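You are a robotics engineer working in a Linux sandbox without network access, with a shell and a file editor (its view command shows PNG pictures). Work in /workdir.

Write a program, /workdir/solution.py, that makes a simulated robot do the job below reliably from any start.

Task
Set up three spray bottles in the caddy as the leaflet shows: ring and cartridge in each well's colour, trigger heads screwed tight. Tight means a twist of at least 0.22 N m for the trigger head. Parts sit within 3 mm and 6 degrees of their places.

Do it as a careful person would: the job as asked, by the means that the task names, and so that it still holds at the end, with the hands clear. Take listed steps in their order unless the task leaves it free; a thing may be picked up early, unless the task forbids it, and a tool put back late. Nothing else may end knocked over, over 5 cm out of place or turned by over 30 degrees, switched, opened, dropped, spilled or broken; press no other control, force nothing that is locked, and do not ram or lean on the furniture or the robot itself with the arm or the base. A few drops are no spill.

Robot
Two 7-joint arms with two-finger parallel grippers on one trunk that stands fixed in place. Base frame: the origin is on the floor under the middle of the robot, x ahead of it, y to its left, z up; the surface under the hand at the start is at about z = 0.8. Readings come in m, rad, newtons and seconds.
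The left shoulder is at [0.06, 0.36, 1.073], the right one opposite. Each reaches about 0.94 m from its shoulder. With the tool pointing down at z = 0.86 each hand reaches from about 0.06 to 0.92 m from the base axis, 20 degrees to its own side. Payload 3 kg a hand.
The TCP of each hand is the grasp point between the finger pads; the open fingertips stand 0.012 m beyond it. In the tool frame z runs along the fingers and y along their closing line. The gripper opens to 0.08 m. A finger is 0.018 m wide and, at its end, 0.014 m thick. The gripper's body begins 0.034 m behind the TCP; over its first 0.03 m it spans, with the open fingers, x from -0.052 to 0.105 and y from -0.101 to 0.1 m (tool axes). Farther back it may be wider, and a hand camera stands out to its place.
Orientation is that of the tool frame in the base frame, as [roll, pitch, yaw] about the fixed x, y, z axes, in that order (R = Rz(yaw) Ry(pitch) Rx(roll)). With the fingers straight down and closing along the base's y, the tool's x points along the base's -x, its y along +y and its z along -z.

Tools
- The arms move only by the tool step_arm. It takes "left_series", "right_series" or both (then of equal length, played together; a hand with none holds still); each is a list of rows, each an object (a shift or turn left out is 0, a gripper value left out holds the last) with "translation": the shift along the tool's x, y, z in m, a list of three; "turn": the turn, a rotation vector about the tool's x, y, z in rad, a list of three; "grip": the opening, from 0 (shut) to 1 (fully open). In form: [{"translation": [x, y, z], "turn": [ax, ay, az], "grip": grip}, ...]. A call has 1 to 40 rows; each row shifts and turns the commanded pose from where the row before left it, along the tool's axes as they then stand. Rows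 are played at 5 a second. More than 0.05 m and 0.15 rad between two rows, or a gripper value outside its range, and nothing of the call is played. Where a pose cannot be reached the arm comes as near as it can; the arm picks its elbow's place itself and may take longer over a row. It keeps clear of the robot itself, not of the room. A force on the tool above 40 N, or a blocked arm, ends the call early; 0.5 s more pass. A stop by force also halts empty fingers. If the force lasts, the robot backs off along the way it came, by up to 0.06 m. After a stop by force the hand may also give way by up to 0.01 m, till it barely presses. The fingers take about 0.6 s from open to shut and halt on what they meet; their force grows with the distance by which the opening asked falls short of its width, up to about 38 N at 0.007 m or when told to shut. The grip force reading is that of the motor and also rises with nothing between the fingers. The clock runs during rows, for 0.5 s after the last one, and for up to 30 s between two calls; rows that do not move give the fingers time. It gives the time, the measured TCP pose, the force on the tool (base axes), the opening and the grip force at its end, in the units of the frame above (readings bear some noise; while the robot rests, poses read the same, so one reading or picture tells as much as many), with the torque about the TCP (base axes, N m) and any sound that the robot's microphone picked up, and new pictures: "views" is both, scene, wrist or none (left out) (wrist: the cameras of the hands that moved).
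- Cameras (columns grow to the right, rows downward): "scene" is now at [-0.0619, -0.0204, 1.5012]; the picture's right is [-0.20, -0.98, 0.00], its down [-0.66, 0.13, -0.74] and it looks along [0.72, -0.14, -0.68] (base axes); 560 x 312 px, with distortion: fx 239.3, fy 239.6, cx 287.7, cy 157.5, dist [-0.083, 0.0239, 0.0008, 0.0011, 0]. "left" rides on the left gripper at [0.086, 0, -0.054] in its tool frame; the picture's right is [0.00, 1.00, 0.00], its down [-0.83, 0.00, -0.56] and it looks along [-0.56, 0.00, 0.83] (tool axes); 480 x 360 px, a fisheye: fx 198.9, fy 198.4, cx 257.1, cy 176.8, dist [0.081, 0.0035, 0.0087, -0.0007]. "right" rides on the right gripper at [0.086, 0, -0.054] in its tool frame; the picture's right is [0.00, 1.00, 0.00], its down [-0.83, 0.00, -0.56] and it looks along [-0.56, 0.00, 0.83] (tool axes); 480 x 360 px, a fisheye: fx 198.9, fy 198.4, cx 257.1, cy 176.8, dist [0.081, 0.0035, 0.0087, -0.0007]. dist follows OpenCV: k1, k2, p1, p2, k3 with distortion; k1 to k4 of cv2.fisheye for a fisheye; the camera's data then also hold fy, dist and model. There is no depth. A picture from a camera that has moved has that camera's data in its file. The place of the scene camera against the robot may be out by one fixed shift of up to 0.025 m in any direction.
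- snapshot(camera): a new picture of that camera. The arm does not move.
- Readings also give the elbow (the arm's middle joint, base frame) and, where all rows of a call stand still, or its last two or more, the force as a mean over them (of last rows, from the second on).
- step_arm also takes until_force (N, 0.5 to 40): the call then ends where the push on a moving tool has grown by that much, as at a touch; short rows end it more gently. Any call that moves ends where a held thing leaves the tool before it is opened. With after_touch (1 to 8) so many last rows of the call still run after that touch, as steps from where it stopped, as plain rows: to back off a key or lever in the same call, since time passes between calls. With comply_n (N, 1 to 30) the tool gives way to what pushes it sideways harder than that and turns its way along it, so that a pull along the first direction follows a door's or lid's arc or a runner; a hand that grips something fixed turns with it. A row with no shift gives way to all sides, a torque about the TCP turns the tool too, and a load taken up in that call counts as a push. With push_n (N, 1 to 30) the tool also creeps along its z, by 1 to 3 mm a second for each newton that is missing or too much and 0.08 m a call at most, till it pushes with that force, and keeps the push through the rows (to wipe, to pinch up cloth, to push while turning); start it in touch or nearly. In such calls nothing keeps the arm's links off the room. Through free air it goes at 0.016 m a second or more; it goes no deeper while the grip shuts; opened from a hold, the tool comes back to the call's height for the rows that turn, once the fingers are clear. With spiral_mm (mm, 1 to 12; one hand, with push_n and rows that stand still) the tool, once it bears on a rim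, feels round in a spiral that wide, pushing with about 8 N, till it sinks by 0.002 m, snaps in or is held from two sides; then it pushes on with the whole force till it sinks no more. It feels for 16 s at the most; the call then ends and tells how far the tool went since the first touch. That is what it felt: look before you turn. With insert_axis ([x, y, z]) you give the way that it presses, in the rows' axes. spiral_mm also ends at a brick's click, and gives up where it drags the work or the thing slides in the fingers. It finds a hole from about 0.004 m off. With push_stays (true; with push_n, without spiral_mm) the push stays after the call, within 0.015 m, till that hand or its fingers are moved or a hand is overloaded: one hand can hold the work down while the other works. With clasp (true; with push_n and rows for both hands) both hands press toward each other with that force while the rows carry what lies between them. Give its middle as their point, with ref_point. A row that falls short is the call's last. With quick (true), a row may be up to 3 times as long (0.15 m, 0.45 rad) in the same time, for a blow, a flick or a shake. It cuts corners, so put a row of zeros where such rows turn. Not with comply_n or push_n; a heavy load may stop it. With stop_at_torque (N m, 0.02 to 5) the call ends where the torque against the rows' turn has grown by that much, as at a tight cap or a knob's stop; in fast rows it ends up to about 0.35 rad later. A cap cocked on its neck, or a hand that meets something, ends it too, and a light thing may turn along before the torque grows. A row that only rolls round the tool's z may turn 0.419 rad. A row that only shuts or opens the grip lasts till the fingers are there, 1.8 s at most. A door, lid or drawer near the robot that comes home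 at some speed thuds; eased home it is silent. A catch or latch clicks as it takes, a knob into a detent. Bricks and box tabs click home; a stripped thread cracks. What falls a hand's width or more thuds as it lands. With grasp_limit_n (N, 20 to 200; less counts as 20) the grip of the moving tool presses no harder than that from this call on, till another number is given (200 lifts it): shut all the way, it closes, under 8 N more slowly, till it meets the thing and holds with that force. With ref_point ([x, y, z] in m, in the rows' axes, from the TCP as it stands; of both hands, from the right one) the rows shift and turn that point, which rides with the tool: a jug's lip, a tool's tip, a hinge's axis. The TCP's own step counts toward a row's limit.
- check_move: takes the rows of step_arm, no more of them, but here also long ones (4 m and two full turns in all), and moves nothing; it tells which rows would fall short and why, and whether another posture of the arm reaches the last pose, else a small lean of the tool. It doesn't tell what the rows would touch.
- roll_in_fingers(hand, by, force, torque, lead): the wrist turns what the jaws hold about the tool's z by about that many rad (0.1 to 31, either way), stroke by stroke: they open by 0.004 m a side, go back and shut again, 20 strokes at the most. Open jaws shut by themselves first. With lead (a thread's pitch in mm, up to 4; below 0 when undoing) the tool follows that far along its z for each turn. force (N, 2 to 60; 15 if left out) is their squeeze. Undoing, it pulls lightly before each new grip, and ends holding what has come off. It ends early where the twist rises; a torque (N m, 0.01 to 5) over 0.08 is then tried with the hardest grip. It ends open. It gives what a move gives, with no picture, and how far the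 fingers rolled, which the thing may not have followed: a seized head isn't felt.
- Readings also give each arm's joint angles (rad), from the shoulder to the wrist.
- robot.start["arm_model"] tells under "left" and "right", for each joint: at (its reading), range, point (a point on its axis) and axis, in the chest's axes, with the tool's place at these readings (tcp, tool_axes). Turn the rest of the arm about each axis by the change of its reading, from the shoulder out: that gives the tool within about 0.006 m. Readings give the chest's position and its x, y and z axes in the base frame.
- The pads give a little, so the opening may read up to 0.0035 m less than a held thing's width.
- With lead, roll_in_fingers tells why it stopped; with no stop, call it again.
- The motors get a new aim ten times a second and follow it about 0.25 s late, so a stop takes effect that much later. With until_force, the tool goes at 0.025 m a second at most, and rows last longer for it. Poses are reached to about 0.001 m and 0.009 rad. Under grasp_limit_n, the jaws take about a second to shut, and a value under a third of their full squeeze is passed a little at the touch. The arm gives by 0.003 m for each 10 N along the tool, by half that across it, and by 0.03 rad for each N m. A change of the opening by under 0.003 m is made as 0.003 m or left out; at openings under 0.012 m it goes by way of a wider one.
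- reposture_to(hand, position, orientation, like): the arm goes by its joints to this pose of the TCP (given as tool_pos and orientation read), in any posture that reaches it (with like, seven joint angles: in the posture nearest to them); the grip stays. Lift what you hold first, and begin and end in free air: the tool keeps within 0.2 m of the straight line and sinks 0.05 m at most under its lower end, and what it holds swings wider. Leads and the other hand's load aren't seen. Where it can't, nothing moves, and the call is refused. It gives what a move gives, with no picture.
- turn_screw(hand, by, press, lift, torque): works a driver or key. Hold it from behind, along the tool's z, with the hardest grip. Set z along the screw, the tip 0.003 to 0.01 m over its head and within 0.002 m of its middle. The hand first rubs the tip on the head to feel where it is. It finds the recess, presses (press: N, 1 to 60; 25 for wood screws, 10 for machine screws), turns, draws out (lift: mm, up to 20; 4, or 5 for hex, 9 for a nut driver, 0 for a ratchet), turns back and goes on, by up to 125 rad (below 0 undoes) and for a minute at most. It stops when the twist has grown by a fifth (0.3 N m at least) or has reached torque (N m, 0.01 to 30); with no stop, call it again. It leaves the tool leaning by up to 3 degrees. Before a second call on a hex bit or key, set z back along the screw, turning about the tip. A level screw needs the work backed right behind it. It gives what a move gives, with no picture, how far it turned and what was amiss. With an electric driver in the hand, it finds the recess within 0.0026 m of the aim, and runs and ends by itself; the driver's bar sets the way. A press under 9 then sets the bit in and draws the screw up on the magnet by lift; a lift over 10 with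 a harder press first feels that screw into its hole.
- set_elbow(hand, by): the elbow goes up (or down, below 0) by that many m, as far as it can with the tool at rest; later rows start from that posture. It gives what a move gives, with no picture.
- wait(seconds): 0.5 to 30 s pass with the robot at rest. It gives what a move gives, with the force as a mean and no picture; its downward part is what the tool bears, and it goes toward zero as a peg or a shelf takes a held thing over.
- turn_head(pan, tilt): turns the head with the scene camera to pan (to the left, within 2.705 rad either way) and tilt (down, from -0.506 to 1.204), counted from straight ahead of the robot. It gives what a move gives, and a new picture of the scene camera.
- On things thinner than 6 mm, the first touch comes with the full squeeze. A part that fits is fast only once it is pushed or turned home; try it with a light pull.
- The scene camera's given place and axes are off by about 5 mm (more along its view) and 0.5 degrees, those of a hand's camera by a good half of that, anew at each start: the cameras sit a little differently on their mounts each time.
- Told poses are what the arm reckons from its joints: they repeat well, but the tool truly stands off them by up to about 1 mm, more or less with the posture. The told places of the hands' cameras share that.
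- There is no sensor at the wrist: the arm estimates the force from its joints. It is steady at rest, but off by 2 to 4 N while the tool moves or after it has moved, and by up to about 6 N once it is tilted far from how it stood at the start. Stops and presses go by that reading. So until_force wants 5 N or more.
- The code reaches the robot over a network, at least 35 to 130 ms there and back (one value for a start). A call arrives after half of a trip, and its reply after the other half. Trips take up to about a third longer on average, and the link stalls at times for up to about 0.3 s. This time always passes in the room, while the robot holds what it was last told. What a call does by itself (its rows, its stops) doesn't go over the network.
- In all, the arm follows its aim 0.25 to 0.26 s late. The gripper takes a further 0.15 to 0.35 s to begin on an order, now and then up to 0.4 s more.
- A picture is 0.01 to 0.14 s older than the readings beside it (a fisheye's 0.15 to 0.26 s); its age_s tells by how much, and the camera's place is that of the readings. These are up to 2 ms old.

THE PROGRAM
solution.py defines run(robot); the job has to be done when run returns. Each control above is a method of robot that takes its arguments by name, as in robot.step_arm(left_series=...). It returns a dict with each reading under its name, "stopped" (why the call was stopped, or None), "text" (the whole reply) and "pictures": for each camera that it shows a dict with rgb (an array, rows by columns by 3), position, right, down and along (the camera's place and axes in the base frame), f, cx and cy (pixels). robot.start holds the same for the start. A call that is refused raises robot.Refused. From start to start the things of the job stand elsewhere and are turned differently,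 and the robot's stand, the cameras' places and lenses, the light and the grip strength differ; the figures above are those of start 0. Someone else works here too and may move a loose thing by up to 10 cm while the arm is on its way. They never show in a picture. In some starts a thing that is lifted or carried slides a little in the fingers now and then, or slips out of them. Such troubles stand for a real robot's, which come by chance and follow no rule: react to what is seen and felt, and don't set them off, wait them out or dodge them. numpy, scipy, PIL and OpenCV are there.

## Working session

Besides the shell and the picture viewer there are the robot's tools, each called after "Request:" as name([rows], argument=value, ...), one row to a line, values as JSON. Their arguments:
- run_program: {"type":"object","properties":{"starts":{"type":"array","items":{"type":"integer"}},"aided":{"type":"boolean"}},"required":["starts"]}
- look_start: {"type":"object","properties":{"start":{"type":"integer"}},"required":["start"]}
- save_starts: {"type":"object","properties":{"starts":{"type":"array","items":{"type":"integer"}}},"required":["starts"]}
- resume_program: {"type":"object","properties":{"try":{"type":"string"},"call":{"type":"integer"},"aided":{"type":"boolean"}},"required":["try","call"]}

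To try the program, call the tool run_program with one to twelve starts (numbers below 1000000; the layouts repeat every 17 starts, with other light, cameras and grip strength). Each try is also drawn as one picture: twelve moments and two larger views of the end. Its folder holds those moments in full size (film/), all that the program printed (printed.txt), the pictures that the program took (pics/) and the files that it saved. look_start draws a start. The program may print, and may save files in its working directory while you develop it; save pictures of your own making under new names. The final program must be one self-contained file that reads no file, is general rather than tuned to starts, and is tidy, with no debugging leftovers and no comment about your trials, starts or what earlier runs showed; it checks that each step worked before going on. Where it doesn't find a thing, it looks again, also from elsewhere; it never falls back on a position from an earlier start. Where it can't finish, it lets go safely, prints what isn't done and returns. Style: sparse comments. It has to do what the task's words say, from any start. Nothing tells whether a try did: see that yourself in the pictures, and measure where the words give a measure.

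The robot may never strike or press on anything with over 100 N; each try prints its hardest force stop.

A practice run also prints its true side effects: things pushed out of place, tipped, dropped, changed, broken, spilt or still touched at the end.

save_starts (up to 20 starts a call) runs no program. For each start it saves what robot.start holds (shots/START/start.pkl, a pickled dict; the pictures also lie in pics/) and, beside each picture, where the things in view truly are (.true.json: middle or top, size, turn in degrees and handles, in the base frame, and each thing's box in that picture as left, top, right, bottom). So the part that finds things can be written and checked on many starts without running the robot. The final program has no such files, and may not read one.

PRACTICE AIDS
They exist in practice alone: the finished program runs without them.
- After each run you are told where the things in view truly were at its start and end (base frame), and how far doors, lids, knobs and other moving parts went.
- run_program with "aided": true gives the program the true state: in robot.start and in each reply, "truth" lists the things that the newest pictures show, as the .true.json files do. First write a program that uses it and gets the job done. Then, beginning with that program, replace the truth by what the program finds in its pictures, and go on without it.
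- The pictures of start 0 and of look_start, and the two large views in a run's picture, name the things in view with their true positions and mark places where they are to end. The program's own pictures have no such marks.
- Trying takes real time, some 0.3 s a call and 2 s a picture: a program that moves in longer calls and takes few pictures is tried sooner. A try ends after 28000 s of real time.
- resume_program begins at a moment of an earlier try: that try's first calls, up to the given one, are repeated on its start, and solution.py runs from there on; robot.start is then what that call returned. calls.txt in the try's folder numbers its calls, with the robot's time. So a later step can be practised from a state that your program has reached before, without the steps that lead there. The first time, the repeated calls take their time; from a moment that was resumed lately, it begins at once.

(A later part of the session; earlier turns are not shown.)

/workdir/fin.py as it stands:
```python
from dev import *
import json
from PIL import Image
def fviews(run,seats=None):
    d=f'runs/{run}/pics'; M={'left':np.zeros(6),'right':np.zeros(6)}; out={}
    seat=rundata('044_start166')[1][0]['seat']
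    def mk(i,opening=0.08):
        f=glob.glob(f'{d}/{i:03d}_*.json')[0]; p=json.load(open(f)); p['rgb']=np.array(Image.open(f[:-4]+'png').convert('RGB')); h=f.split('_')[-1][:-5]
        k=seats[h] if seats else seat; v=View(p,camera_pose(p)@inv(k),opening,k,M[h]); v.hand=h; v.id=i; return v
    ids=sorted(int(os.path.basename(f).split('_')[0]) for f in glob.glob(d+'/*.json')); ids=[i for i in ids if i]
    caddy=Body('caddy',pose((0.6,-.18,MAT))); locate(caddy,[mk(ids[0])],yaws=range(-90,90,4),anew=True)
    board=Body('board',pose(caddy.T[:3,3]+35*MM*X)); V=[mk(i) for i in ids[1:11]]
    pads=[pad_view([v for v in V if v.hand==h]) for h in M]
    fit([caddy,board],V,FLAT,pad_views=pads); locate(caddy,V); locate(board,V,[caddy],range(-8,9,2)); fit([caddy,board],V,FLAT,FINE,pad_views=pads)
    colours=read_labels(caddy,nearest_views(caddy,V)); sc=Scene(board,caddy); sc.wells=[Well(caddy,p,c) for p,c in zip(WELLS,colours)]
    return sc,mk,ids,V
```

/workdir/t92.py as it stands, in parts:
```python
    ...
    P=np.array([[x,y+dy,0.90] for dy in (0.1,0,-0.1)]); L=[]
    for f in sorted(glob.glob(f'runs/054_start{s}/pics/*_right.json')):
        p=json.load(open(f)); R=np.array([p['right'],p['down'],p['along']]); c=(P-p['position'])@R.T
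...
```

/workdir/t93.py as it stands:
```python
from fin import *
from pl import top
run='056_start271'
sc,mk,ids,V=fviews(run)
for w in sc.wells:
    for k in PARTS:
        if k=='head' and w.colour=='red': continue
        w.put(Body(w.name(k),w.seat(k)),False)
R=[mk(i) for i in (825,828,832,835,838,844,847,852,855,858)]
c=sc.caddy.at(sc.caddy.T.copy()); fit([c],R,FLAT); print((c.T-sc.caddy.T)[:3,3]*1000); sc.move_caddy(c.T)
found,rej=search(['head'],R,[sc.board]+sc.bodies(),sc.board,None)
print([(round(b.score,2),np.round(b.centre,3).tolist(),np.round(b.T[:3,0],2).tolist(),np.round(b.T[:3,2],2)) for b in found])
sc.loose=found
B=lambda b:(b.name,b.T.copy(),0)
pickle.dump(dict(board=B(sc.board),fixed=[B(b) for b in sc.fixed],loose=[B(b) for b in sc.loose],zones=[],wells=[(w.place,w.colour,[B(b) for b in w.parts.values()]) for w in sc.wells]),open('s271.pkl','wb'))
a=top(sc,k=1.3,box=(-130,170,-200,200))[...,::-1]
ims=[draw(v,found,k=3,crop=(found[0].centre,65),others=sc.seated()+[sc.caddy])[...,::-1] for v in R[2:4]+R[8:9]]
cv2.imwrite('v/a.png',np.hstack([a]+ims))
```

```bash
cd /workdir; sed -e 's/^W=.*/W={282:(0.638,-0.18),293:(0.684,-0.18)}/' -e 's/054_start/059_start/' t92.py > t93.py; python3 t93.py; ls runs/059_start293; for s in 280 281 282 283 284 285 286 287 288 289 290 293; do echo "== $s"; cat runs/059_start$s/printed.txt | tail -20; done
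```

```text
282 ['012', '021', '094', '102', '145', '153', '186', '194', '206', '214', '220', '229', '237', '250', '255', '261', '273', '283', '289', '314', '320', '335', '343', '383', '403', '409', '431', '470', '495', '514', '552', '597']
293 ['000', '012', '020', '101', '109', '120', '128', '311', '318', '345', '382', '389', '403', '410', '421', '428', '439', '446', '465', '485', '490', '496', '517', '554', '579', '586', '606', '612', '645', '699']
calls.txt
film
film.png
pics
printed.txt
solution.py
== 280
Trying again: the left arm did not get there (stopped (left hand): the held thing left the tool; the commanded pose is now the measured one).
All three bottles are set up.
== 281
Trying again: the fingers missed the red cartridge.
Trying again: the red cartridge is not where it was put.
Trying again: the head is no longer where it was.
All three bottles are set up.
== 282
Trying again: the green cartridge has swung in the fingers.
Trying again: the green cartridge is not where it was put.
Trying again: the right arm did not get there (stopped (right hand): the held thing left the tool; the commanded pose is now the measured one).
All three bottles are set up.
== 283
Trying again: the right arm did not get there (stopped (right hand): the held thing left the tool; the commanded pose is now the measured one).
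Trying again: the right arm did not get there (stopped (right hand): the held thing left the tool; the commanded pose is now the measured one).
Trying again: the head is not where it was put.
All three bottles are set up.
== 284
All three bottles are set up.
== 285
All three bottles are set up.
== 286
Trying again: the bottle is no longer where it was.
All three bottles are set up.
== 287
All three bottles are set up.
== 288
Trying again: the right hand was stopped or lost its part on the way up.
All three bottles are set up.
== 289
All three bottles are set up.
== 290
All three bottles are set up.
== 293
Trying again: the right hand was stopped or lost its part on the way up.
Trying again: the bottle does not go into its place.
Trying again: the bottle does not go into its place.
Trying again: the bottle does not go into its place.
Trying again: the bottle does not go into its place.
Trying again: the fingers missed the blue ring.
All three bottles are set up.
```

View /workdir/v/a.png

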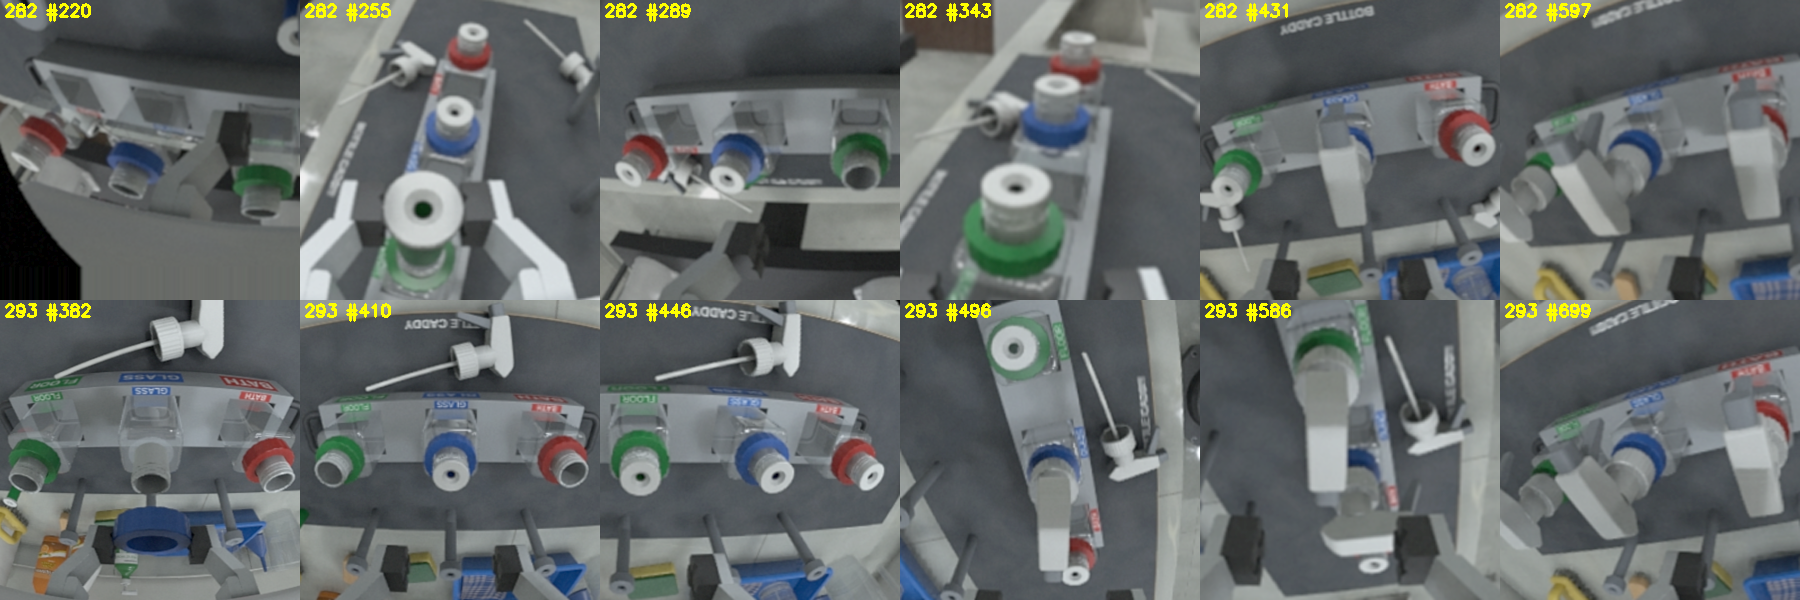

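```bash
cd /workdir; cmp solution.py final_059.py && echo same; ls src; cat build.sh; grep -n "def " solution.py | sed -n 1,200p; ls -ld --time-style=full-iso runs/059_* runs/058_* runs/056_* final_059.py
```

```text
same
a_geom.py
b_vision.py
c_search.py
d_arm.py
e_plan.py
f_rig.py
g_scene.py
h_eyes.py
i_job.py
cd /workdir; cat src/*.py > solution.py; [ "$1" = final ] || cat hook.py >> solution.py; python -m py_compile solution.py
25:def pose(p=(0, 0, 0), R=np.eye(3)):
31:def turn(axis, angle):
38:def shift(axis, distance):
45:def spun(poses, count):
49:def twist(d):
53:def inv(T):
57:def carry(T, points):
61:def unit(v):
65:def rotvec(R):
69:def heading(v):
73:def wrap(angle, period=2 * np.pi):
77:def lean(T):
86:def lathe(*profile, sides=24):
91:def block(x, y, z):
95:def slab(half, *outline):
99:def rounded(half, r, z):
105:def square(half, x, y, z):
109:def along(a, b, step):
117:    def __init__(self, points, tone, holes=(), creases=False, clear=False):
125:    def edges(self, step):
140:    def skin(self, step):
149:    def depth(self, points):
152:    def hides(self, eye, points, near=1.2 * MM):
164:    def __init__(self, pieces, step):
184:    def only(self, chosen):
190:    def hides(self, eye, points):
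199:    def outline(self, eye):
208:def ring_shape(colour):
213:def cartridge_shape(colour):
218:def post_pieces(foot):
224:def pads_shape():
272:    def __init__(self, name, T):
278:    def centre(self):
282:    def middle(self):
286:    def skin(self):
289:    def at(self, T):
292:    def hides(self, eye, points):
299:def hand_pieces(opening):
309:def camera_pose(picture):
317:    def __init__(self, picture, tool, opening, seat, mount):
327:    def mask(self):
343:    def develop(self, rgb):
356:    def T(self):
359:    def project(self, points):
367:def pad_view(views):
375:def sample(image, uv, how=cv2.INTER_LINEAR):
382:    def __init__(self, body, view, reach, others=()):
408:    def trace(self, view, run, channel, reach):
428:def in_view(body, views, others=()):
433:def support(body, views, others=(), within=0.9):
452:def fit(bodies, views, slack, reaches=COARSE, others=(), frame=None, pad_views=()):
493:def align_on_pads(view):
516:    def __init__(self, views, low, high, lifts=(0,)):
520:    def level(self, k):
541:    def gather(self, points, channel, weights):
552:    def mean(self, points, channel):
556:    def match(self, body):
576:    def peaks(self, name, poses, count, allowed=None):
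597:def resting(name, tipped, floor, yaws, spins=None):
608:def rests(name, usual):
610:    def tipped(angle, floor, step):
627:def tumbles(name):
635:def nearest_views(body, views, count=5):
636:    def worth(view):
643:def overlap(a, b):
650:def settle(body, views, others, reaches=COARSE):
664:def likely_spins(head, views, others):
670:def polish(body, views, others):
672:    def merit(guess):
675:    def attempt(poses):
688:def contacts(body, board, others, reach):
695:def could_rest(body, board, others):
703:def search(names, views, known, board, around=None):
705:    def allowed(places):
713:    def fits_in(body):
717:    def guesses(name, usual):
721:    def fallen(name):
727:    def sift(bodies, margin, plausible=lambda body: True, polished=0):
751:def locate(body, views, others=(), yaws=range(-40, 41, 4), anew=False):
753:    def guesses():
769:def locate_leaflet(board, views):
778:def read_labels(caddy, views):
797:    def __init__(self, side, start):
811:    def forward(self, q):
823:    def spine(self, q):
829:    def inverse(self, T, q, rounds=30, pull=0.2):
843:    def spare_reach(self, T):
848:    def strain(self, q):
852:    def solve(self, T):
864:def box_gaps(points, boxes, corners=itertools.repeat(0.0)):
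873:def beyond(a, b):
898:def hand_gaps(points, T, opening, sweep=0.0, far=14 * MM):
925:    def __init__(self, board, bodies, zones=(), daring=0.0):
932:    def room_gaps(self, T, opening):
942:    def arm_gaps(self, arm, q):
950:    def load_gaps(self, T, load):
967:    def gaps(self, T, opening):
987:    def __init__(self, T, shut, width, opening, cost, rough):
991:def exact_holds(name, rows):
1000:def lean_cost(tilt):
1005:def ring_height(tilt):
1055:def pinched(pinch, genes, askew):
1071:def rough_holds(arms, world, body, thorough=True, rest=None):
1073:    def pressed(holds):
1078:    def merit(pinch, genes):
1098:    def touchy(gaps):
1122:def standing(body):
1126:def holds_for(body, goal):
1134:def alike_poses(body):
1142:def tight(gaps, least):
1147:def snug(gaps, least):
1152:def reach(arm, world, poses, holds, base, hover=None, most=120):
1163:    def keep(chosen):
1168:    def best(count):
1204:    def __init__(self, kind, poses, mouth, cost=0.0, beside=(0, 0, 0)):
1209:    def hover(self):
1212:    def variants(self):
1224:    def turned_from(self, T):
1234:    def __init__(self, body, cost, arm, holds, h, pick, q_pick, goal, g, q_place):
1239:    def least_gap(self, world):
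1246:def first(plans):
1250:def cheapest(plans):
1254:def plan_move(arms, world, body, goal, holds=None):
1278:def onward(arms, world, body, stops, goal):
1288:def free_spots(board, points, count):
1300:def layby(arms, board, world, later, body, goal, avoid):
1318:def way_out(arm, world, T, opening, load=None, part=None):
1323:    def gaps_at(steps):
1335:    def risk(gaps):
1338:    def best_of(paths):
1360:def winding(fan, risks):
1374:def bends(path):
1381:def route(arm, world, begin, end, opening, load):
1383:    def ways():
1417:def rows_between(begin, end, step, angle=0.12):
1424:def apart(a, b):
1429:def within(a, b, distance, angle):
1437:    def __init__(self, robot):
1442:    def read(self, arm, name):
1445:    def tool(self, arm):
1448:    def joints(self, arm):
1451:    def width(self, arm):
1454:    def play(self, arm, rows, **options):
1462:    def slide(self, arm, poses, steps=40 * MM, **options):
1467:    def grip(self, arm, opening):
1471:    def shut(self, arm):
1476:    def swing(self, arm, q, T=None):
1491:    def reposture(self, arm, q, T):
1499:    def pause(self, seconds):
1502:    def look(self, arm):
1521:    def __init__(self, caddy, place, colour):
1526:    def seat(self, kind):
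1533:    def top(self):
1536:    def put(self, body, unsure):
1539:    def name(self, kind):
1544:    def __init__(self, board, caddy):
1549:    def seated(self):
1552:    def bodies(self, *but):
1555:    def missing(self):
1561:    def stage(self):
1565:    def over_wells(self, body):
1568:    def move_caddy(self, T):
1573:    def world(self, *but):
1576:    def later(self, body, last=False):
1585:    def free_posts(self):
1590:    def post_goal(self, arms, world):
1596:    def goal_for(self, arms, world, body):
1608:    def layby_for(self, arms, body, avoid=()):
1613:    def well_at(self, T):
1630:    def __init__(self, robot):
1636:    def held(self):
1639:    def load(self, arm, swings=(0,)):
1646:    def sweep(self, arm):
1650:    def go(self, arm, T, q):
1660:    def park(self, arm):
1664:    def travel(self, arm, T, near):
1674:    def view_from(self, arms, place, yaw):
1692:    def views_around(self, point):
1697:    def views_all_over(self):
1703:    def find_caddy(self):
1712:    def survey(self):
1736:    def find_parts(self, views, around=None):
1738:        def sift(near):
1743:        def doubtful(guesses):
1761:    def review(self, around=None):
1766:        def in_sight(body, reach):
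1786:    def follow_caddy(self, arm):
1796:    def upright_head(self, place, views):
1808:    def sighted(self, body, views, slack, whole=None):
1817:    def track(self, body, views, slack=FLAT, share=1.0):
1827:    def sits(self, body, views):
1829:        def tones(view, tone, *profile):
1841:    def check_well(self, well, views):
1870:def sighted_tube(view, grip):
1882:    def __init__(self, robot):
1888:    def progress(self):
1892:    def run(self):
1905:    def step(self, doubt):
1917:    def recover(self):
1936:    def finish(self):
-rw-r--r-- 1 agent agent 117388 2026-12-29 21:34:03.144724047 +0000 final_059.py
drwxr-xr-x 4 agent agent   4096 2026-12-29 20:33:23.855477578 +0000 runs/056_start265
drwxr-xr-x 4 agent agent   4096 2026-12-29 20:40:03.371492180 +0000 runs/056_start266
drwxr-xr-x 4 agent agent   4096 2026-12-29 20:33:27.527477712 +0000 runs/056_start267
drwxr-xr-x 4 agent agent   4096 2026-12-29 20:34:48.631480676 +0000 runs/056_start268
drwxr-xr-x 4 agent agent   4096 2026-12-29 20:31:18.755473006 +0000 runs/056_start269
drwxr-xr-x 4 agent agent   4096 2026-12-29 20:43:01.023498673 +0000 runs/056_start270
drwxr-xr-x 4 agent agent   4096 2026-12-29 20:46:43.279506796 +0000 runs/056_start271
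drwxr-xr-x 4 agent agent   4096 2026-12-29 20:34:50.667480751 +0000 runs/056_start272
drwxr-xr-x 4 agent agent   4096 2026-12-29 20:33:21.531477493 +0000 runs/056_start273
drwxr-xr-x 4 agent agent   4096 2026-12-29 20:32:43.883476117 +0000 runs/056_start274
drwxr-xr-x 4 agent agent   4096 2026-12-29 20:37:45.275487133 +0000 runs/056_start276
drwxr-xr-x 4 agent agent   4096 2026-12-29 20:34:36.175480221 +0000 runs/056_start279
drwxr-xr-x 4 agent agent   4096 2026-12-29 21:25:17.959591396 +0000 runs/058_start271
drwxr-xr-x 4 agent agent   4096 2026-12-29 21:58:43.239664687 +0000 runs/059_start280
drwxr-xr-x 4 agent agent   4096 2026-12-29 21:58:35.523664405 +0000 runs/059_start281
drwxr-xr-x 4 agent agent   4096 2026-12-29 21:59:36.663666640 +0000 runs/059_start282
drwxr-xr-x 4 agent agent   4096 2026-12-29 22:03:21.679674864 +0000 runs/059_start283
drwxr-xr-x 4 agent agent   4096 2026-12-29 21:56:35.895660033 +0000 runs/059_start284
drwxr-xr-x 4 agent agent   4096 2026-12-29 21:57:47.831662662 +0000 runs/059_start285
drwxr-xr-x 4 agent agent   4096 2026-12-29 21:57:04.199661067 +0000 runs/059_start286
drwxr-xr-x 4 agent agent   4096 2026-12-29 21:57:51.359662791 +0000 runs/059_start287
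drwxr-xr-x 4 agent agent   4096 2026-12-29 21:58:35.119664390 +0000 runs/059_start288
drwxr-xr-x 4 agent agent   4096 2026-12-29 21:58:14.355663631 +0000 runs/059_start289
drwxr-xr-x 4 agent agent   4096 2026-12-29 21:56:21.539659508 +0000 runs/059_start290
drwxr-xr-x 4 agent agent   4096 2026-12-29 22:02:49.695673695 +0000 runs/059_start293
```

```bash
cd /workdir; grep -n "roll_in_fingers\|stop_at_torque" solution.py; tail -40 runs/059_start284/calls.txt | cut -c1-220
```

```text
2325:            gone, stopped = self.twist(arm, angle, step, stop_at_torque=0.3)
423 851.0 s snapshot
424 852.7 s reposture_to
425 854.7 s reposture_to
426 856.8 s reposture_to
427 858.8 s reposture_to
428 860.9 s reposture_to
429 861.8 s reposture_to
430 862.9 s wait
431 863.0 s snapshot
432 866.5 s step_arm
433 868.2 s step_arm
434 873.8 s step_arm
435 875.9 s reposture_to
436 878.0 s reposture_to
437 879.1 s wait
438 879.2 s snapshot
439 883.8 s step_arm
440 886.4 s step_arm
441 888.4 s step_arm
442 889.5 s wait
443 889.6 s snapshot
444 894.4 s step_arm
445 898.0 s step_arm
446 903.2 s step_arm
447 904.4 s step_arm
448 908.2 s step_arm
449 913.4 s step_arm
450 914.6 s step_arm
451 918.4 s step_arm
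452 923.6 s step_arm
453 925.0 s step_arm
454 926.6 s step_arm
455 931.1 s step_arm
456 932.3 s step_arm
457 933.5 s step_arm
458 935.3 s step_arm
459 938.9 s step_arm
460 940.0 s wait
461 940.1 s snapshot
462 942.7 s reposture_to
```

```bash
cd /workdir; sed -n 1880,2334p solution.py
```

```text
class Job(Scout):
    def __init__(self, robot):
        super().__init__(robot)
        self.focus = None  # where to look again after trouble
        self.clear = set()  # parts that the filled wells will not shut in
        self.tried = []  # places at which the part in the hand was to be put down

    def progress(self):
        wells = self.scene.wells if self.scene else []
        return sum(len(well.parts) - well.unsure for well in wells) if wells else -1

    def run(self):
        troubles, best, doubt = 0, -1, False
        while troubles < PATIENCE and (doubt or self.progress() < len(NAMES)):
            try:
                self.step(doubt)
                doubt = False
            except Exception as trouble:
                print(f"Trying again: {trouble}.")
                troubles, doubt = troubles + 1, True
            if not doubt and self.progress() > best:
                troubles, best, self.scene.daring = 0, self.progress(), 0.0
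        self.finish()

    def step(self, doubt):
        if self.progress() < 0:
            self.survey()
        elif doubt:
            self.recover()
        elif self.held():
            self.deliver()
        elif unsure := [well for well in self.scene.wells if well.unsure]:
            self.make_fast(unsure[0])
        else:
            self.take(self.choose())

    def recover(self):
        if self.held() and self.plan.body in self.scene.seated():
            self.release()
        elif self.held() and not self.holding():
            self.grip, self.focus = None, self.rig.tool(self.plan.arm)[:3, 3]
        for arm in [arm for arm in self.arms if self.rig.tool(arm)[2, 3] < MAT + 0.22]:
            if not any(self.withdraw(arm) for _ in range(2)) and self.load(arm) is not None:
                self.focus = self.rig.tool(arm)[:3, 3]
                self.let_go()
        if self.held():
            if self.plan.goal.kind == "well":
                self.follow_caddy(self.plan.arm)
            return
        point, self.focus = self.focus, None
        if point is not None:
            self.review(point)
        if point is None or self.scene.missing():
            self.review()

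    def finish(self):
        for step in (self.put_away, self.let_go, lambda: self.park(self.arms[0]), lambda: self.park(self.arms[1])):
            try:
                step()
            except Exception as trouble:
                print(f"While finishing: {trouble}.")
        if self.progress() < 0:
            print("Not done: the caddy was not found, so nothing is set up.")
            return
        undone = [f"{kind} of the {well.colour} well" for kind in PARTS for well in self.scene.wells
                  if kind not in well.parts or well.unsure and kind == well.top.kind]
        print(f"Not done: {', '.join(undone)}." if undone else "All three bottles are set up.")

    def put_away(self):
        if self.held() and self.plan.body in self.scene.seated():
            self.release()
        elif self.held() and self.holding():
            self.replan(onward=False)
            self.put_down()

    def let_go(self):
        """Sets a part that is still in the hand down on whatever is under it."""
        if self.held() and self.holding():
            arm, T = self.plan.arm, self.rig.tool(self.plan.arm)
            self.rig.slide(arm, [shift(Z, MAT - T[2, 3]) @ T], until_force=7)
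            self.rig.grip(arm, self.plan.opening)
            self.grip = None
            self.withdraw(arm)

    # Choosing the next move

    def choose(self):
        scene, kind = self.scene, self.scene.stage()
        self.focus = None
        plan = self.best_move(list(filter(scene.over_wells, scene.loose)))
        if not plan and kind == "bottle":
            shut_in = [body for body in scene.loose if body.kind != kind and not self.stays_in_reach(body)]
            plan = first(map(self.aside, shut_in)) or first(map(self.unblock, shut_in))
        bodies = [body for body in scene.loose if body.kind == kind]
        plan = plan or self.best_move(list(filter(standing, bodies)) or bodies)
        if not plan:
            scene.daring = min(scene.daring + bool(bodies) / 3, 1)
            raise Trouble(f"no {kind} is in reach" if bodies else f"a {kind} is missing")
        return plan

    def best_move(self, bodies):
        """Takes one of the bodies to its place if that is easy, else aside, else frees one."""
        plan = cheapest(self.direct(body, self.scene.world(body)) for body in bodies if body.kind == self.scene.stage())
        if not plan or plan.cost > EASY:
            plan = cheapest([plan] + [self.aside(body) for body in bodies if not standing(body)])
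        return plan or first(map(self.unblock, bodies))

    def direct(self, body, world):
        goals = self.scene.goal_for(self.arms, world, body).variants()
        return cheapest(plan_move(self.arms, world, body, goal) for goal in goals)

    def graspable(self, body, world):
        holds = rough_holds(self.arms, world, body, False)
        return any(reach(arm, world, body.T[None], holds, holds.cost)[0].min(initial=np.inf) < 7 for arm in self.arms)

    def stays_in_reach(self, body):
        if body not in self.clear and not body.moves:
            plan = self.direct(body, self.scene.later(body))
            if not (plan and plan.cost < EASY or self.graspable(body, self.scene.later(body, last=True))):
                return False
        self.clear.add(body)
        return True

    def aside(self, body, avoid=()):
        """A plan that moves the body to a better place on the mat."""
        def roughly(rest=None):
            holds = rough_holds(self.arms, world, body, rest=rest)
            return first(plan_move(self.arms, world, body, variant, holds) for variant in goal.variants())

        world, goal = self.scene.world(body), body.moves < 3 and self.scene.layby_for(self.arms, body, avoid)
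        if not goal:
            return None
        plan = plan_move(self.arms, world, body, goal)
        if not plan or plan.cost > goal.cost.min() + 9:
            plan = cheapest([plan, roughly()])
        plan = plan or first(map(roughly, goal.turned_from(body.T)))
        if plan:
            plan.cost += 6 * body.moves
        return plan

    def unblock(self, body):
        """A plan that moves away a neighbour which keeps the hand from the body."""
        others = sorted((other for other in self.scene.loose if other is not body and not standing(other)),
                        key=lambda other: np.linalg.norm(other.centre - body.centre))
        around = body.centre + MM * lathe((50, 0), (100, 0), sides=16)
        for count in range(1, min(len(others), 3) + 1):
            if self.graspable(body, self.scene.world(body, *others[:count])):
                return first(self.aside(other, [around]) for other in others[count - 1::-1])
        return None

    # Taking a part

    def holding(self):
        if self.rig.now["stopped"]:
            self.rig.pause(1.0)
        return self.rig.width(self.plan.arm) > 1 * MM

    def dip(self, T):
        """How far below the mat the load could hang with the tool at the pose."""
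        return MAT - carry(T, self.sweep(self.plan.arm))[:, 2].min()

    def take(self, plan):
        self.grasp(plan)
        self.scene.loose.remove(plan.body)
        if not standing(plan.body):
            self.rise(plan.arm)
            T = self.rig.tool(plan.arm)
            if (short := self.dip(T) + 15 * MM) > 0:
                self.rig.slide(plan.arm, [shift(Z, short) @ T], 5 * MM, until_force=10)
            return
        T = shift(Z, LIFT) @ self.rig.tool(plan.arm)
        for _ in range(2):
            self.rig.slide(plan.arm, [T], until_force=12)
            if not self.holding():
                raise Trouble("the head slipped back into its stand")
            if apart(self.rig.tool(plan.arm), T)[0] < 6 * MM:
                return
        raise Trouble("the head does not come out of its stand")

    def grasp(self, plan):
        rig, arm, body = self.rig, plan.arm, plan.body
        self.plan, self.focus, self.tried, body.T = plan, body.centre, [], plan.pick
        body.failed.append(body.T @ plan.hold)
        way, gap = way_out(arm, self.scene.world(body), body.T @ plan.hold, plan.opening, part=body.skin)
        step, force = (2.5 * MM, 7) if gap < 5 * MM else (5 * MM, 10)
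        self.travel(arm, way[-1], plan.q_pick)
        rig.grip(arm, plan.opening)
        self.aim(body, rig.look(arm), plan.rough)
        way = inv(plan.pick) @ [*way[-2::-1], plan.pick @ plan.hold]
        if apart(way[0], plan.hold)[0] > 45 * MM:
            if rig.slide(arm, body.T @ way[:1], step, until_force=force):
                raise Trouble(f"something is in the way above the {body.name}")
            self.aim(body, rig.look(arm), plan.rough)
        T = body.T @ plan.hold
        if rig.slide(arm, body.T @ way, step, until_force=force) and apart(rig.tool(arm), T)[0] > 2.5 * MM:
            raise Trouble(f"the hand met something on its way to the {body.name}")
        short = (inv(rig.tool(arm)) @ T)[:3, 3] * (1, 0, 1)
        rig.shut(arm)
        misfit = abs(rig.width(arm) - plan.width + 1.5 * MM)
        if misfit > min(6 * MM, 0.6 * plan.width) or apart(rig.tool(arm), T)[0] > 5 * MM:
            rig.grip(arm, plan.opening)
            raise Trouble(f"the fingers missed the {body.name}")
        self.grip, body.failed = pose(short) @ inv(plan.shut), []

    def aim(self, body, view, rough):
        """Corrects the pose of the part that the hand is about to take; a rough hold has little room for that."""
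        if in_view(body, [view], [self.scene.board] + self.scene.bodies(body)) < 0.3:
            return
        slack = FLAT * (1, 1, 1, 1, 1, 1 if SPINS[body.kind] <= 4 or lean(body.T) > 10 * DEG else 0.001)
        T = self.track(body, [view], slack, 0.75 if standing(body) else 1)
        moved = np.inf if T is None else np.linalg.norm(body.at(T).centre - body.centre)
        if moved > (4 if rough else 12) * MM or apart(T, body.T)[1] > 8 * DEG:
            raise Trouble(f"the {body.name} is no longer where it was")
        body.T = shift(unit(body.at(T).centre - body.centre), max(moved - 1.5 * MM, 0)) @ body.T if rough else T

    def withdraw(self, arm):
        """Gets the hand, with what it holds, out into the open; tells whether nothing stopped it."""
        way, gap = way_out(arm, self.scene.world(), self.rig.tool(arm), self.rig.width(arm), self.load(arm))
        return not self.rig.slide(arm, way, 2.5 * MM if gap < 2 * MM else 5 * MM, until_force=10)

    def rise(self, arm):
        if not self.withdraw(arm) or self.held() and not self.holding():
            raise Trouble(f"the {arm.side} hand was stopped or lost its part on the way up")

    # Putting it down

    def replan(self, onward):
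        """Plans anew where to put the part in the hand: on to its goal, else somewhere safe."""
        scene, old, body = self.scene, self.plan, self.plan.body
        world, hold = scene.world(), inv(self.grip)[None]
        holds = Holds(hold, hold, np.array([old.width]), np.array([old.opening]), np.zeros(1), old.rough)
        goals = [scene.goal_for(self.arms, world, body)] if onward else []
        avoid = [carry(T, body.shape.skin) for T in self.tried]
        goals.append(scene.post_goal(self.arms, world) if standing(body) else scene.layby_for(self.arms, body, avoid))
        for variants in (goal.variants() for goal in goals if goal):
            goal, cost, q = min(((goal, *reach(old.arm, world, goal.poses, holds, goal.cost[:, None], goal.hover))
                                 for goal in variants), key=lambda option: option[1].min())
            if np.isfinite(cost.min()):
                old.goal, old.place, old.q_place = goal, goal.poses[cost.argmin()], q[cost.argmin(), 0]
                return
        old.goal, old.place, old.q_place = Goal("mat", [body.T], SAG[body.kind] + 10 * MM), body.T, old.q_pick

    def deliver(self):
        if self.tried:
            self.replan(onward=len(self.tried) < 4 and not self.plan.rough and self.plan.goal.kind != "mat")
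        self.put_down()

    def put_down(self):
        rig, scene, plan = self.rig, self.scene, self.plan
        self.tried.append(plan.place)
        arm, body, goal = plan.arm, plan.body, plan.goal
        self.focus = carry(plan.place, body.shape.centre)
        if goal.kind == "mat":
            goal.mouth = max(goal.mouth, self.dip(plan.place @ inv(self.grip)))
        self.travel(arm, goal.hover @ plan.place @ inv(self.grip), plan.q_place)
        home = self.lower(plan)
        if goal.kind == "well":
            well = scene.well_at(plan.place)
            body.T, well.turn_left = plan.place if body.kind == "head" else well.seat(body.kind), THREAD_TURN
            well.put(body, not home or body.kind == "head")
            if body.kind == "head" and lean(self.grip) > 176 * DEG:
                self.screw(well)
            home = not well.unsure
        else:
            body.T, body.moves = shift(Z, -goal.drop) @ plan.place, body.moves + (goal.kind == "mat")
            scene.loose.append(body)
        self.release()
        if home:
            self.confirm(body, goal.kind == "well", rig.look(arm))

    def release(self):
        self.grip = None
        self.rig.play(self.plan.arm, [{"grip": float(self.plan.opening / Rig.SPAN)}, {}])
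        self.rise(self.plan.arm)

    def confirm(self, body, seated, view):
        T = self.track(body, [view], SEATED if seated and body.kind != "head" else FLAT, 0.75)
        body.T = body.T if T is None else T
        if not self.sits(body, [view]) if seated else T is None:
            raise Trouble(f"the {body.name} is not where it was put")

    def make_fast(self, well):
        """Screws the well's head tight, or presses its top part down, which frees one that hangs cocked."""
        body, rig = well.top, self.rig
        self.focus = body.centre
        plan = plan_move(self.arms, self.scene.world(*well.parts.values()), body, Goal("well", alike_poses(body), 0),
                         FASTENINGS[body.kind])
        if not plan:
            raise Trouble(f"the {body.name} in the {well.colour} well is out of reach")
        if body.kind == "head":
            self.grasp(plan)
            self.screw(well)
            self.release()
        else:
            T = plan.pick @ plan.hold
            self.travel(plan.arm, shift(Z, HOVER) @ T, plan.q_pick)
            rig.grip(plan.arm, plan.opening)
            rig.slide(plan.arm, [shift(Z, 40 * MM) @ T, T], (5 * MM, 2 * MM), until_force=10)
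            well.unsure = apart(rig.tool(plan.arm), T)[0] > 3 * MM
            self.rise(plan.arm)
        if well.unsure:
            raise Trouble(f"the {body.name} does not go down to its seat")
        self.confirm(body, True, rig.look(plan.arm))

    def seen_grip(self, view, by_tube=False):
        """The held part's pose in the tool frame as the view shows it, or None; it may have slid and swung."""
        plan, head = self.plan, self.plan.body.kind == "head"
        downs = [np.arctan2(-T[2, 0], -T[2, 2]) for T in (view.tool, plan.pick @ plan.hold)]
        downs = downs[:1 + (abs(downs[0] - downs[1]) > 30 * DEG)]
        swings = range(-28, 29, 7) if head else (-12, -6, 0, 6, 12) if len(downs) > 1 else [0]
        guesses, slides = [], (0, 5, 10, 15, -5, -10) if head else (0, 5, 10)
        for slide, down, swing in itertools.product(slides, downs, swings):
            frame = view.tool @ turn(Y, down)
            guess = Body("held head" if head else plan.body.name,
                         frame @ shift(Z, slide * MM) @ turn(Y, swing * DEG - down) @ self.grip)
            fit([guess], [view], IN_HAND * ((2.5, 1, 1, 1, 10, 1) if head else 1), (6, 4, 2.5, 1.5), frame=frame)
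            if not any(within(guess.T, other.T, 1 * MM, 0.5 * DEG) for other in guesses):
                distance, angle = apart(inv(view.tool) @ guess.T @ inv(self.grip), pose())
                doubt = 0.005 * distance / MM + 0.004 * angle / DEG + 0.14 * (slide < 0)
                guess.score = support(guess, [view], within=1.5) - doubt
                guesses.append(guess)
        guesses = [guess for guess in sorted(guesses, key=lambda guess: -guess.score)[:4] if guess.score > 0.38]
        for guess in guesses if by_tube else ():
            tube = sighted_tube(view, inv(view.tool) @ guess.T)
            guess.T, guess.score = tube.T if tube.score > 0.45 else guess.T, guess.score + 0.5 * tube.score
        return inv(view.tool) @ max(guesses, key=lambda guess: guess.score).T if guesses else None

    def check_grip(self, view, planned):
        """Corrects the grip. A head that was taken lying is not fit to go on once it has swung."""
        body = self.plan.body
        seen, by_collar = self.seen_grip(view, body.kind == "head"), body.kind == "head" and not standing(body)
        self.grip = self.grip if seen is None else seen
        if seen is None and by_collar or apart(self.grip, planned)[1] > 8 * DEG:
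            self.plan.rough |= by_collar
            raise Trouble(f"the {body.name} has swung in the fingers")

    def anchored(self, plan, view):
        """The place of the plan, corrected by where the view shows what takes the part."""
        scene = self.scene
        if plan.goal.kind == "mat":
            return plan.place
        if apart(scene.well_at(plan.place).seat(plan.body.kind), plan.place)[0] > 40 * MM:
            post = self.sighted(Body("post", pose(np.r_[plan.place[:2, 3], MAT])), [view], SEATED, scene.board)
            return pose(np.r_[post.T[:2, 3], plan.place[2, 3]], plan.place[:3, :3]) if post.score > 0.5 else plan.place
        blind = in_view(scene.caddy, [view], scene.seated()) < 0.15
        T = scene.caddy.T if blind else self.track(scene.caddy, [view], FLAT * 0.2)
        if T is None:
            raise Trouble("the caddy is no longer where it was")
        place = T @ inv(scene.caddy.T) @ plan.place
        scene.move_caddy(T)
        well = scene.well_at(place)
        if not well.top:
            return place
        seen = self.sighted(well.top, [view], SEATED)
        if seen.score > 0.35:
            change = shift((seen.centre - well.top.centre) * (1, 1, 0), 1)
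            place = change @ place
            for part in well.parts.values():
                part.T = change @ part.T
        return place

    def lower(self, plan):
        """Lowers the part into its place and tells whether it got all the way; after a miss it tries a little off."""
        rig, arm, goal, body, planned = self.rig, plan.arm, plan.goal, plan.body, self.grip
        for missed, off in enumerate((0, 0, 2, -2)):
            view = rig.look(arm)
            if not self.holding():
                raise Trouble(f"the {body.name} slipped out of the fingers")
            if goal.kind != "mat" and (body.kind == "head" or missed and body.shape.opaque):
                self.check_grip(view, planned)
            plan.place = self.anchored(plan, view)
            T = plan.place @ inv(self.grip)
            self.enter(plan, T, shift(unit(np.cross(T[:3, 1], Z)), off * MM))
            left = (rig.tool(arm) - T)[2, 3]
            if goal.kind == "mat" and left < goal.mouth + 5 * MM or body.kind == "head" and left < COLLAR_ON:
                return True
            if body.kind != "head" and left < goal.mouth - 4 * MM:
                return left < 4 * MM
            clear = shift(Z, max(goal.mouth - left, 0) + 12 * MM) @ rig.tool(arm)
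            rig.slide(arm, [clear, goal.hover @ T], 15 * MM)
        raise Trouble(f"the {body.name} does not go into its place")

    def enter(self, plan, T, off):
        """Feels its way down to the pose, slowly through the mouth."""
        def descend(heights, steps, force, aside=pose()):
            poses = aside @ shift(Z, MM * np.array(heights)) @ T
            return not rig.slide(arm, poses, MM * np.array(steps), until_force=force)

        def straight():
            view = rig.look(arm)
            if support(Body("held head", view.tool @ self.grip), [view], within=1.5) > 0.45:
                return True
            seen = self.seen_grip(view)
            return standing(plan.body) if seen is None else within(seen, self.grip, np.inf, 6 * DEG)

        rig, arm, head = self.rig, plan.arm, plan.body.kind == "head"
        mouth, slip = plan.goal.mouth / MM, 5 if head else SAG[plan.body.kind] / MM
        if plan.goal.kind == "mat":
            if not descend((mouth, -2), (5, 3), 7) and (rig.tool(arm) - T)[2, 3] > 8 * MM:
                descend([-2], 3, 7)
        elif (descend((mouth + 25, mouth + slip), 5, 10, off) and descend([mouth - 6 - 4 * head], 1 + slip / 10, 7, off)
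              and (not head or descend([mouth - 30], 3, 9) and straight())):
            descend((20, -0.5), (5, 2.5), 11)
            if head and 4 * MM < (rig.tool(arm) - T)[2, 3] < COLLAR_ON:
                rig.play(arm, [{}] * 3, push_n=10, spiral_mm=3, insert_axis=(-T[2, :3]).tolist())

    # Screwing a head on

    def regrip(self, arm, height):
        """Lets go of the head, turns the hand back by half a turn above it, and takes it again at the height."""
        now = self.rig.tool(arm)[2, 3]
        rows = [{"grip": 0.5}, {}, {}] + [{"translation": [0, 0, (now - height - 34 * MM) / 2]}] * 2 + [{}]
        rows += [{"turn": [0, 0, -np.pi / 8]}] * 8 + [{}] + [{"translation": [0, 0, 34 * MM / 3]}] * 3 + [{}]
        if self.rig.play(arm, rows):
            raise Trouble("the hand met something while turning back over the head")
        self.rig.shut(arm)
        self.grip = turn(Z, np.pi) @ self.grip

    def twist(self, arm, angle, step, **options):
        """Turns the head clockwise under a light push; tells how far it went and whether it was stopped."""
        joint, R, count = self.rig.joints(arm)[6], self.rig.tool(arm)[:3, :3], int(angle / step) + 1
        stopped = self.rig.play(arm, [{"turn": [0, 0, angle / count]}] * count, push_n=10, **options)
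        about = self.rig.joints(arm)[6] - joint
        return about + wrap(heading(R.T @ self.rig.tool(arm)[:3, 0]) - about), stopped

    def tighten(self, arm):
        """Turns on in small steps while the twist grows; tells whether it got tight."""
        for step in range(6):
            self.rig.play(arm, [{"turn": [0, 0, 1.7 * DEG]}, {}, {}], push_n=10)
            torque = self.rig.read(arm, "torque")[2]
            if torque > TIGHT or torque < 0.1 * step:
                return torque > TIGHT
        return False

    def screw(self, well):
        """Screws the head in the hand tight, quickly for as long as it is known to have some way to go."""
        rig, arm = self.rig, self.plan.arm
        seat, end = well.seat("head")[2, 3] + CROWN, min(well.turn_left, 0) - THREAD_TURN
        while well.turn_left > end and self.holding():
            room, quick = arm.high[6] - 0.13 - rig.joints(arm)[6], well.turn_left - 38 * DEG
            if room < (0.15 if quick > 0.1 else 0.8):
                self.regrip(arm, seat + THREAD_TRAVEL * max(well.turn_left / THREAD_TURN, 0))
                continue
            angle, step = (min(room, quick), 0.2) if quick > 0.1 else (min(room - 0.3, 1.5), 0.05)
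            gone, stopped = self.twist(arm, angle, step, stop_at_torque=0.3)
            well.turn_left -= max(gone, 0.05)
            if stopped and self.tighten(arm):
                well.top.T, well.unsure = well.seat("head"), False
                return
        raise Trouble("the head does not get tight")


def run(robot):
    Job(robot).run()
```

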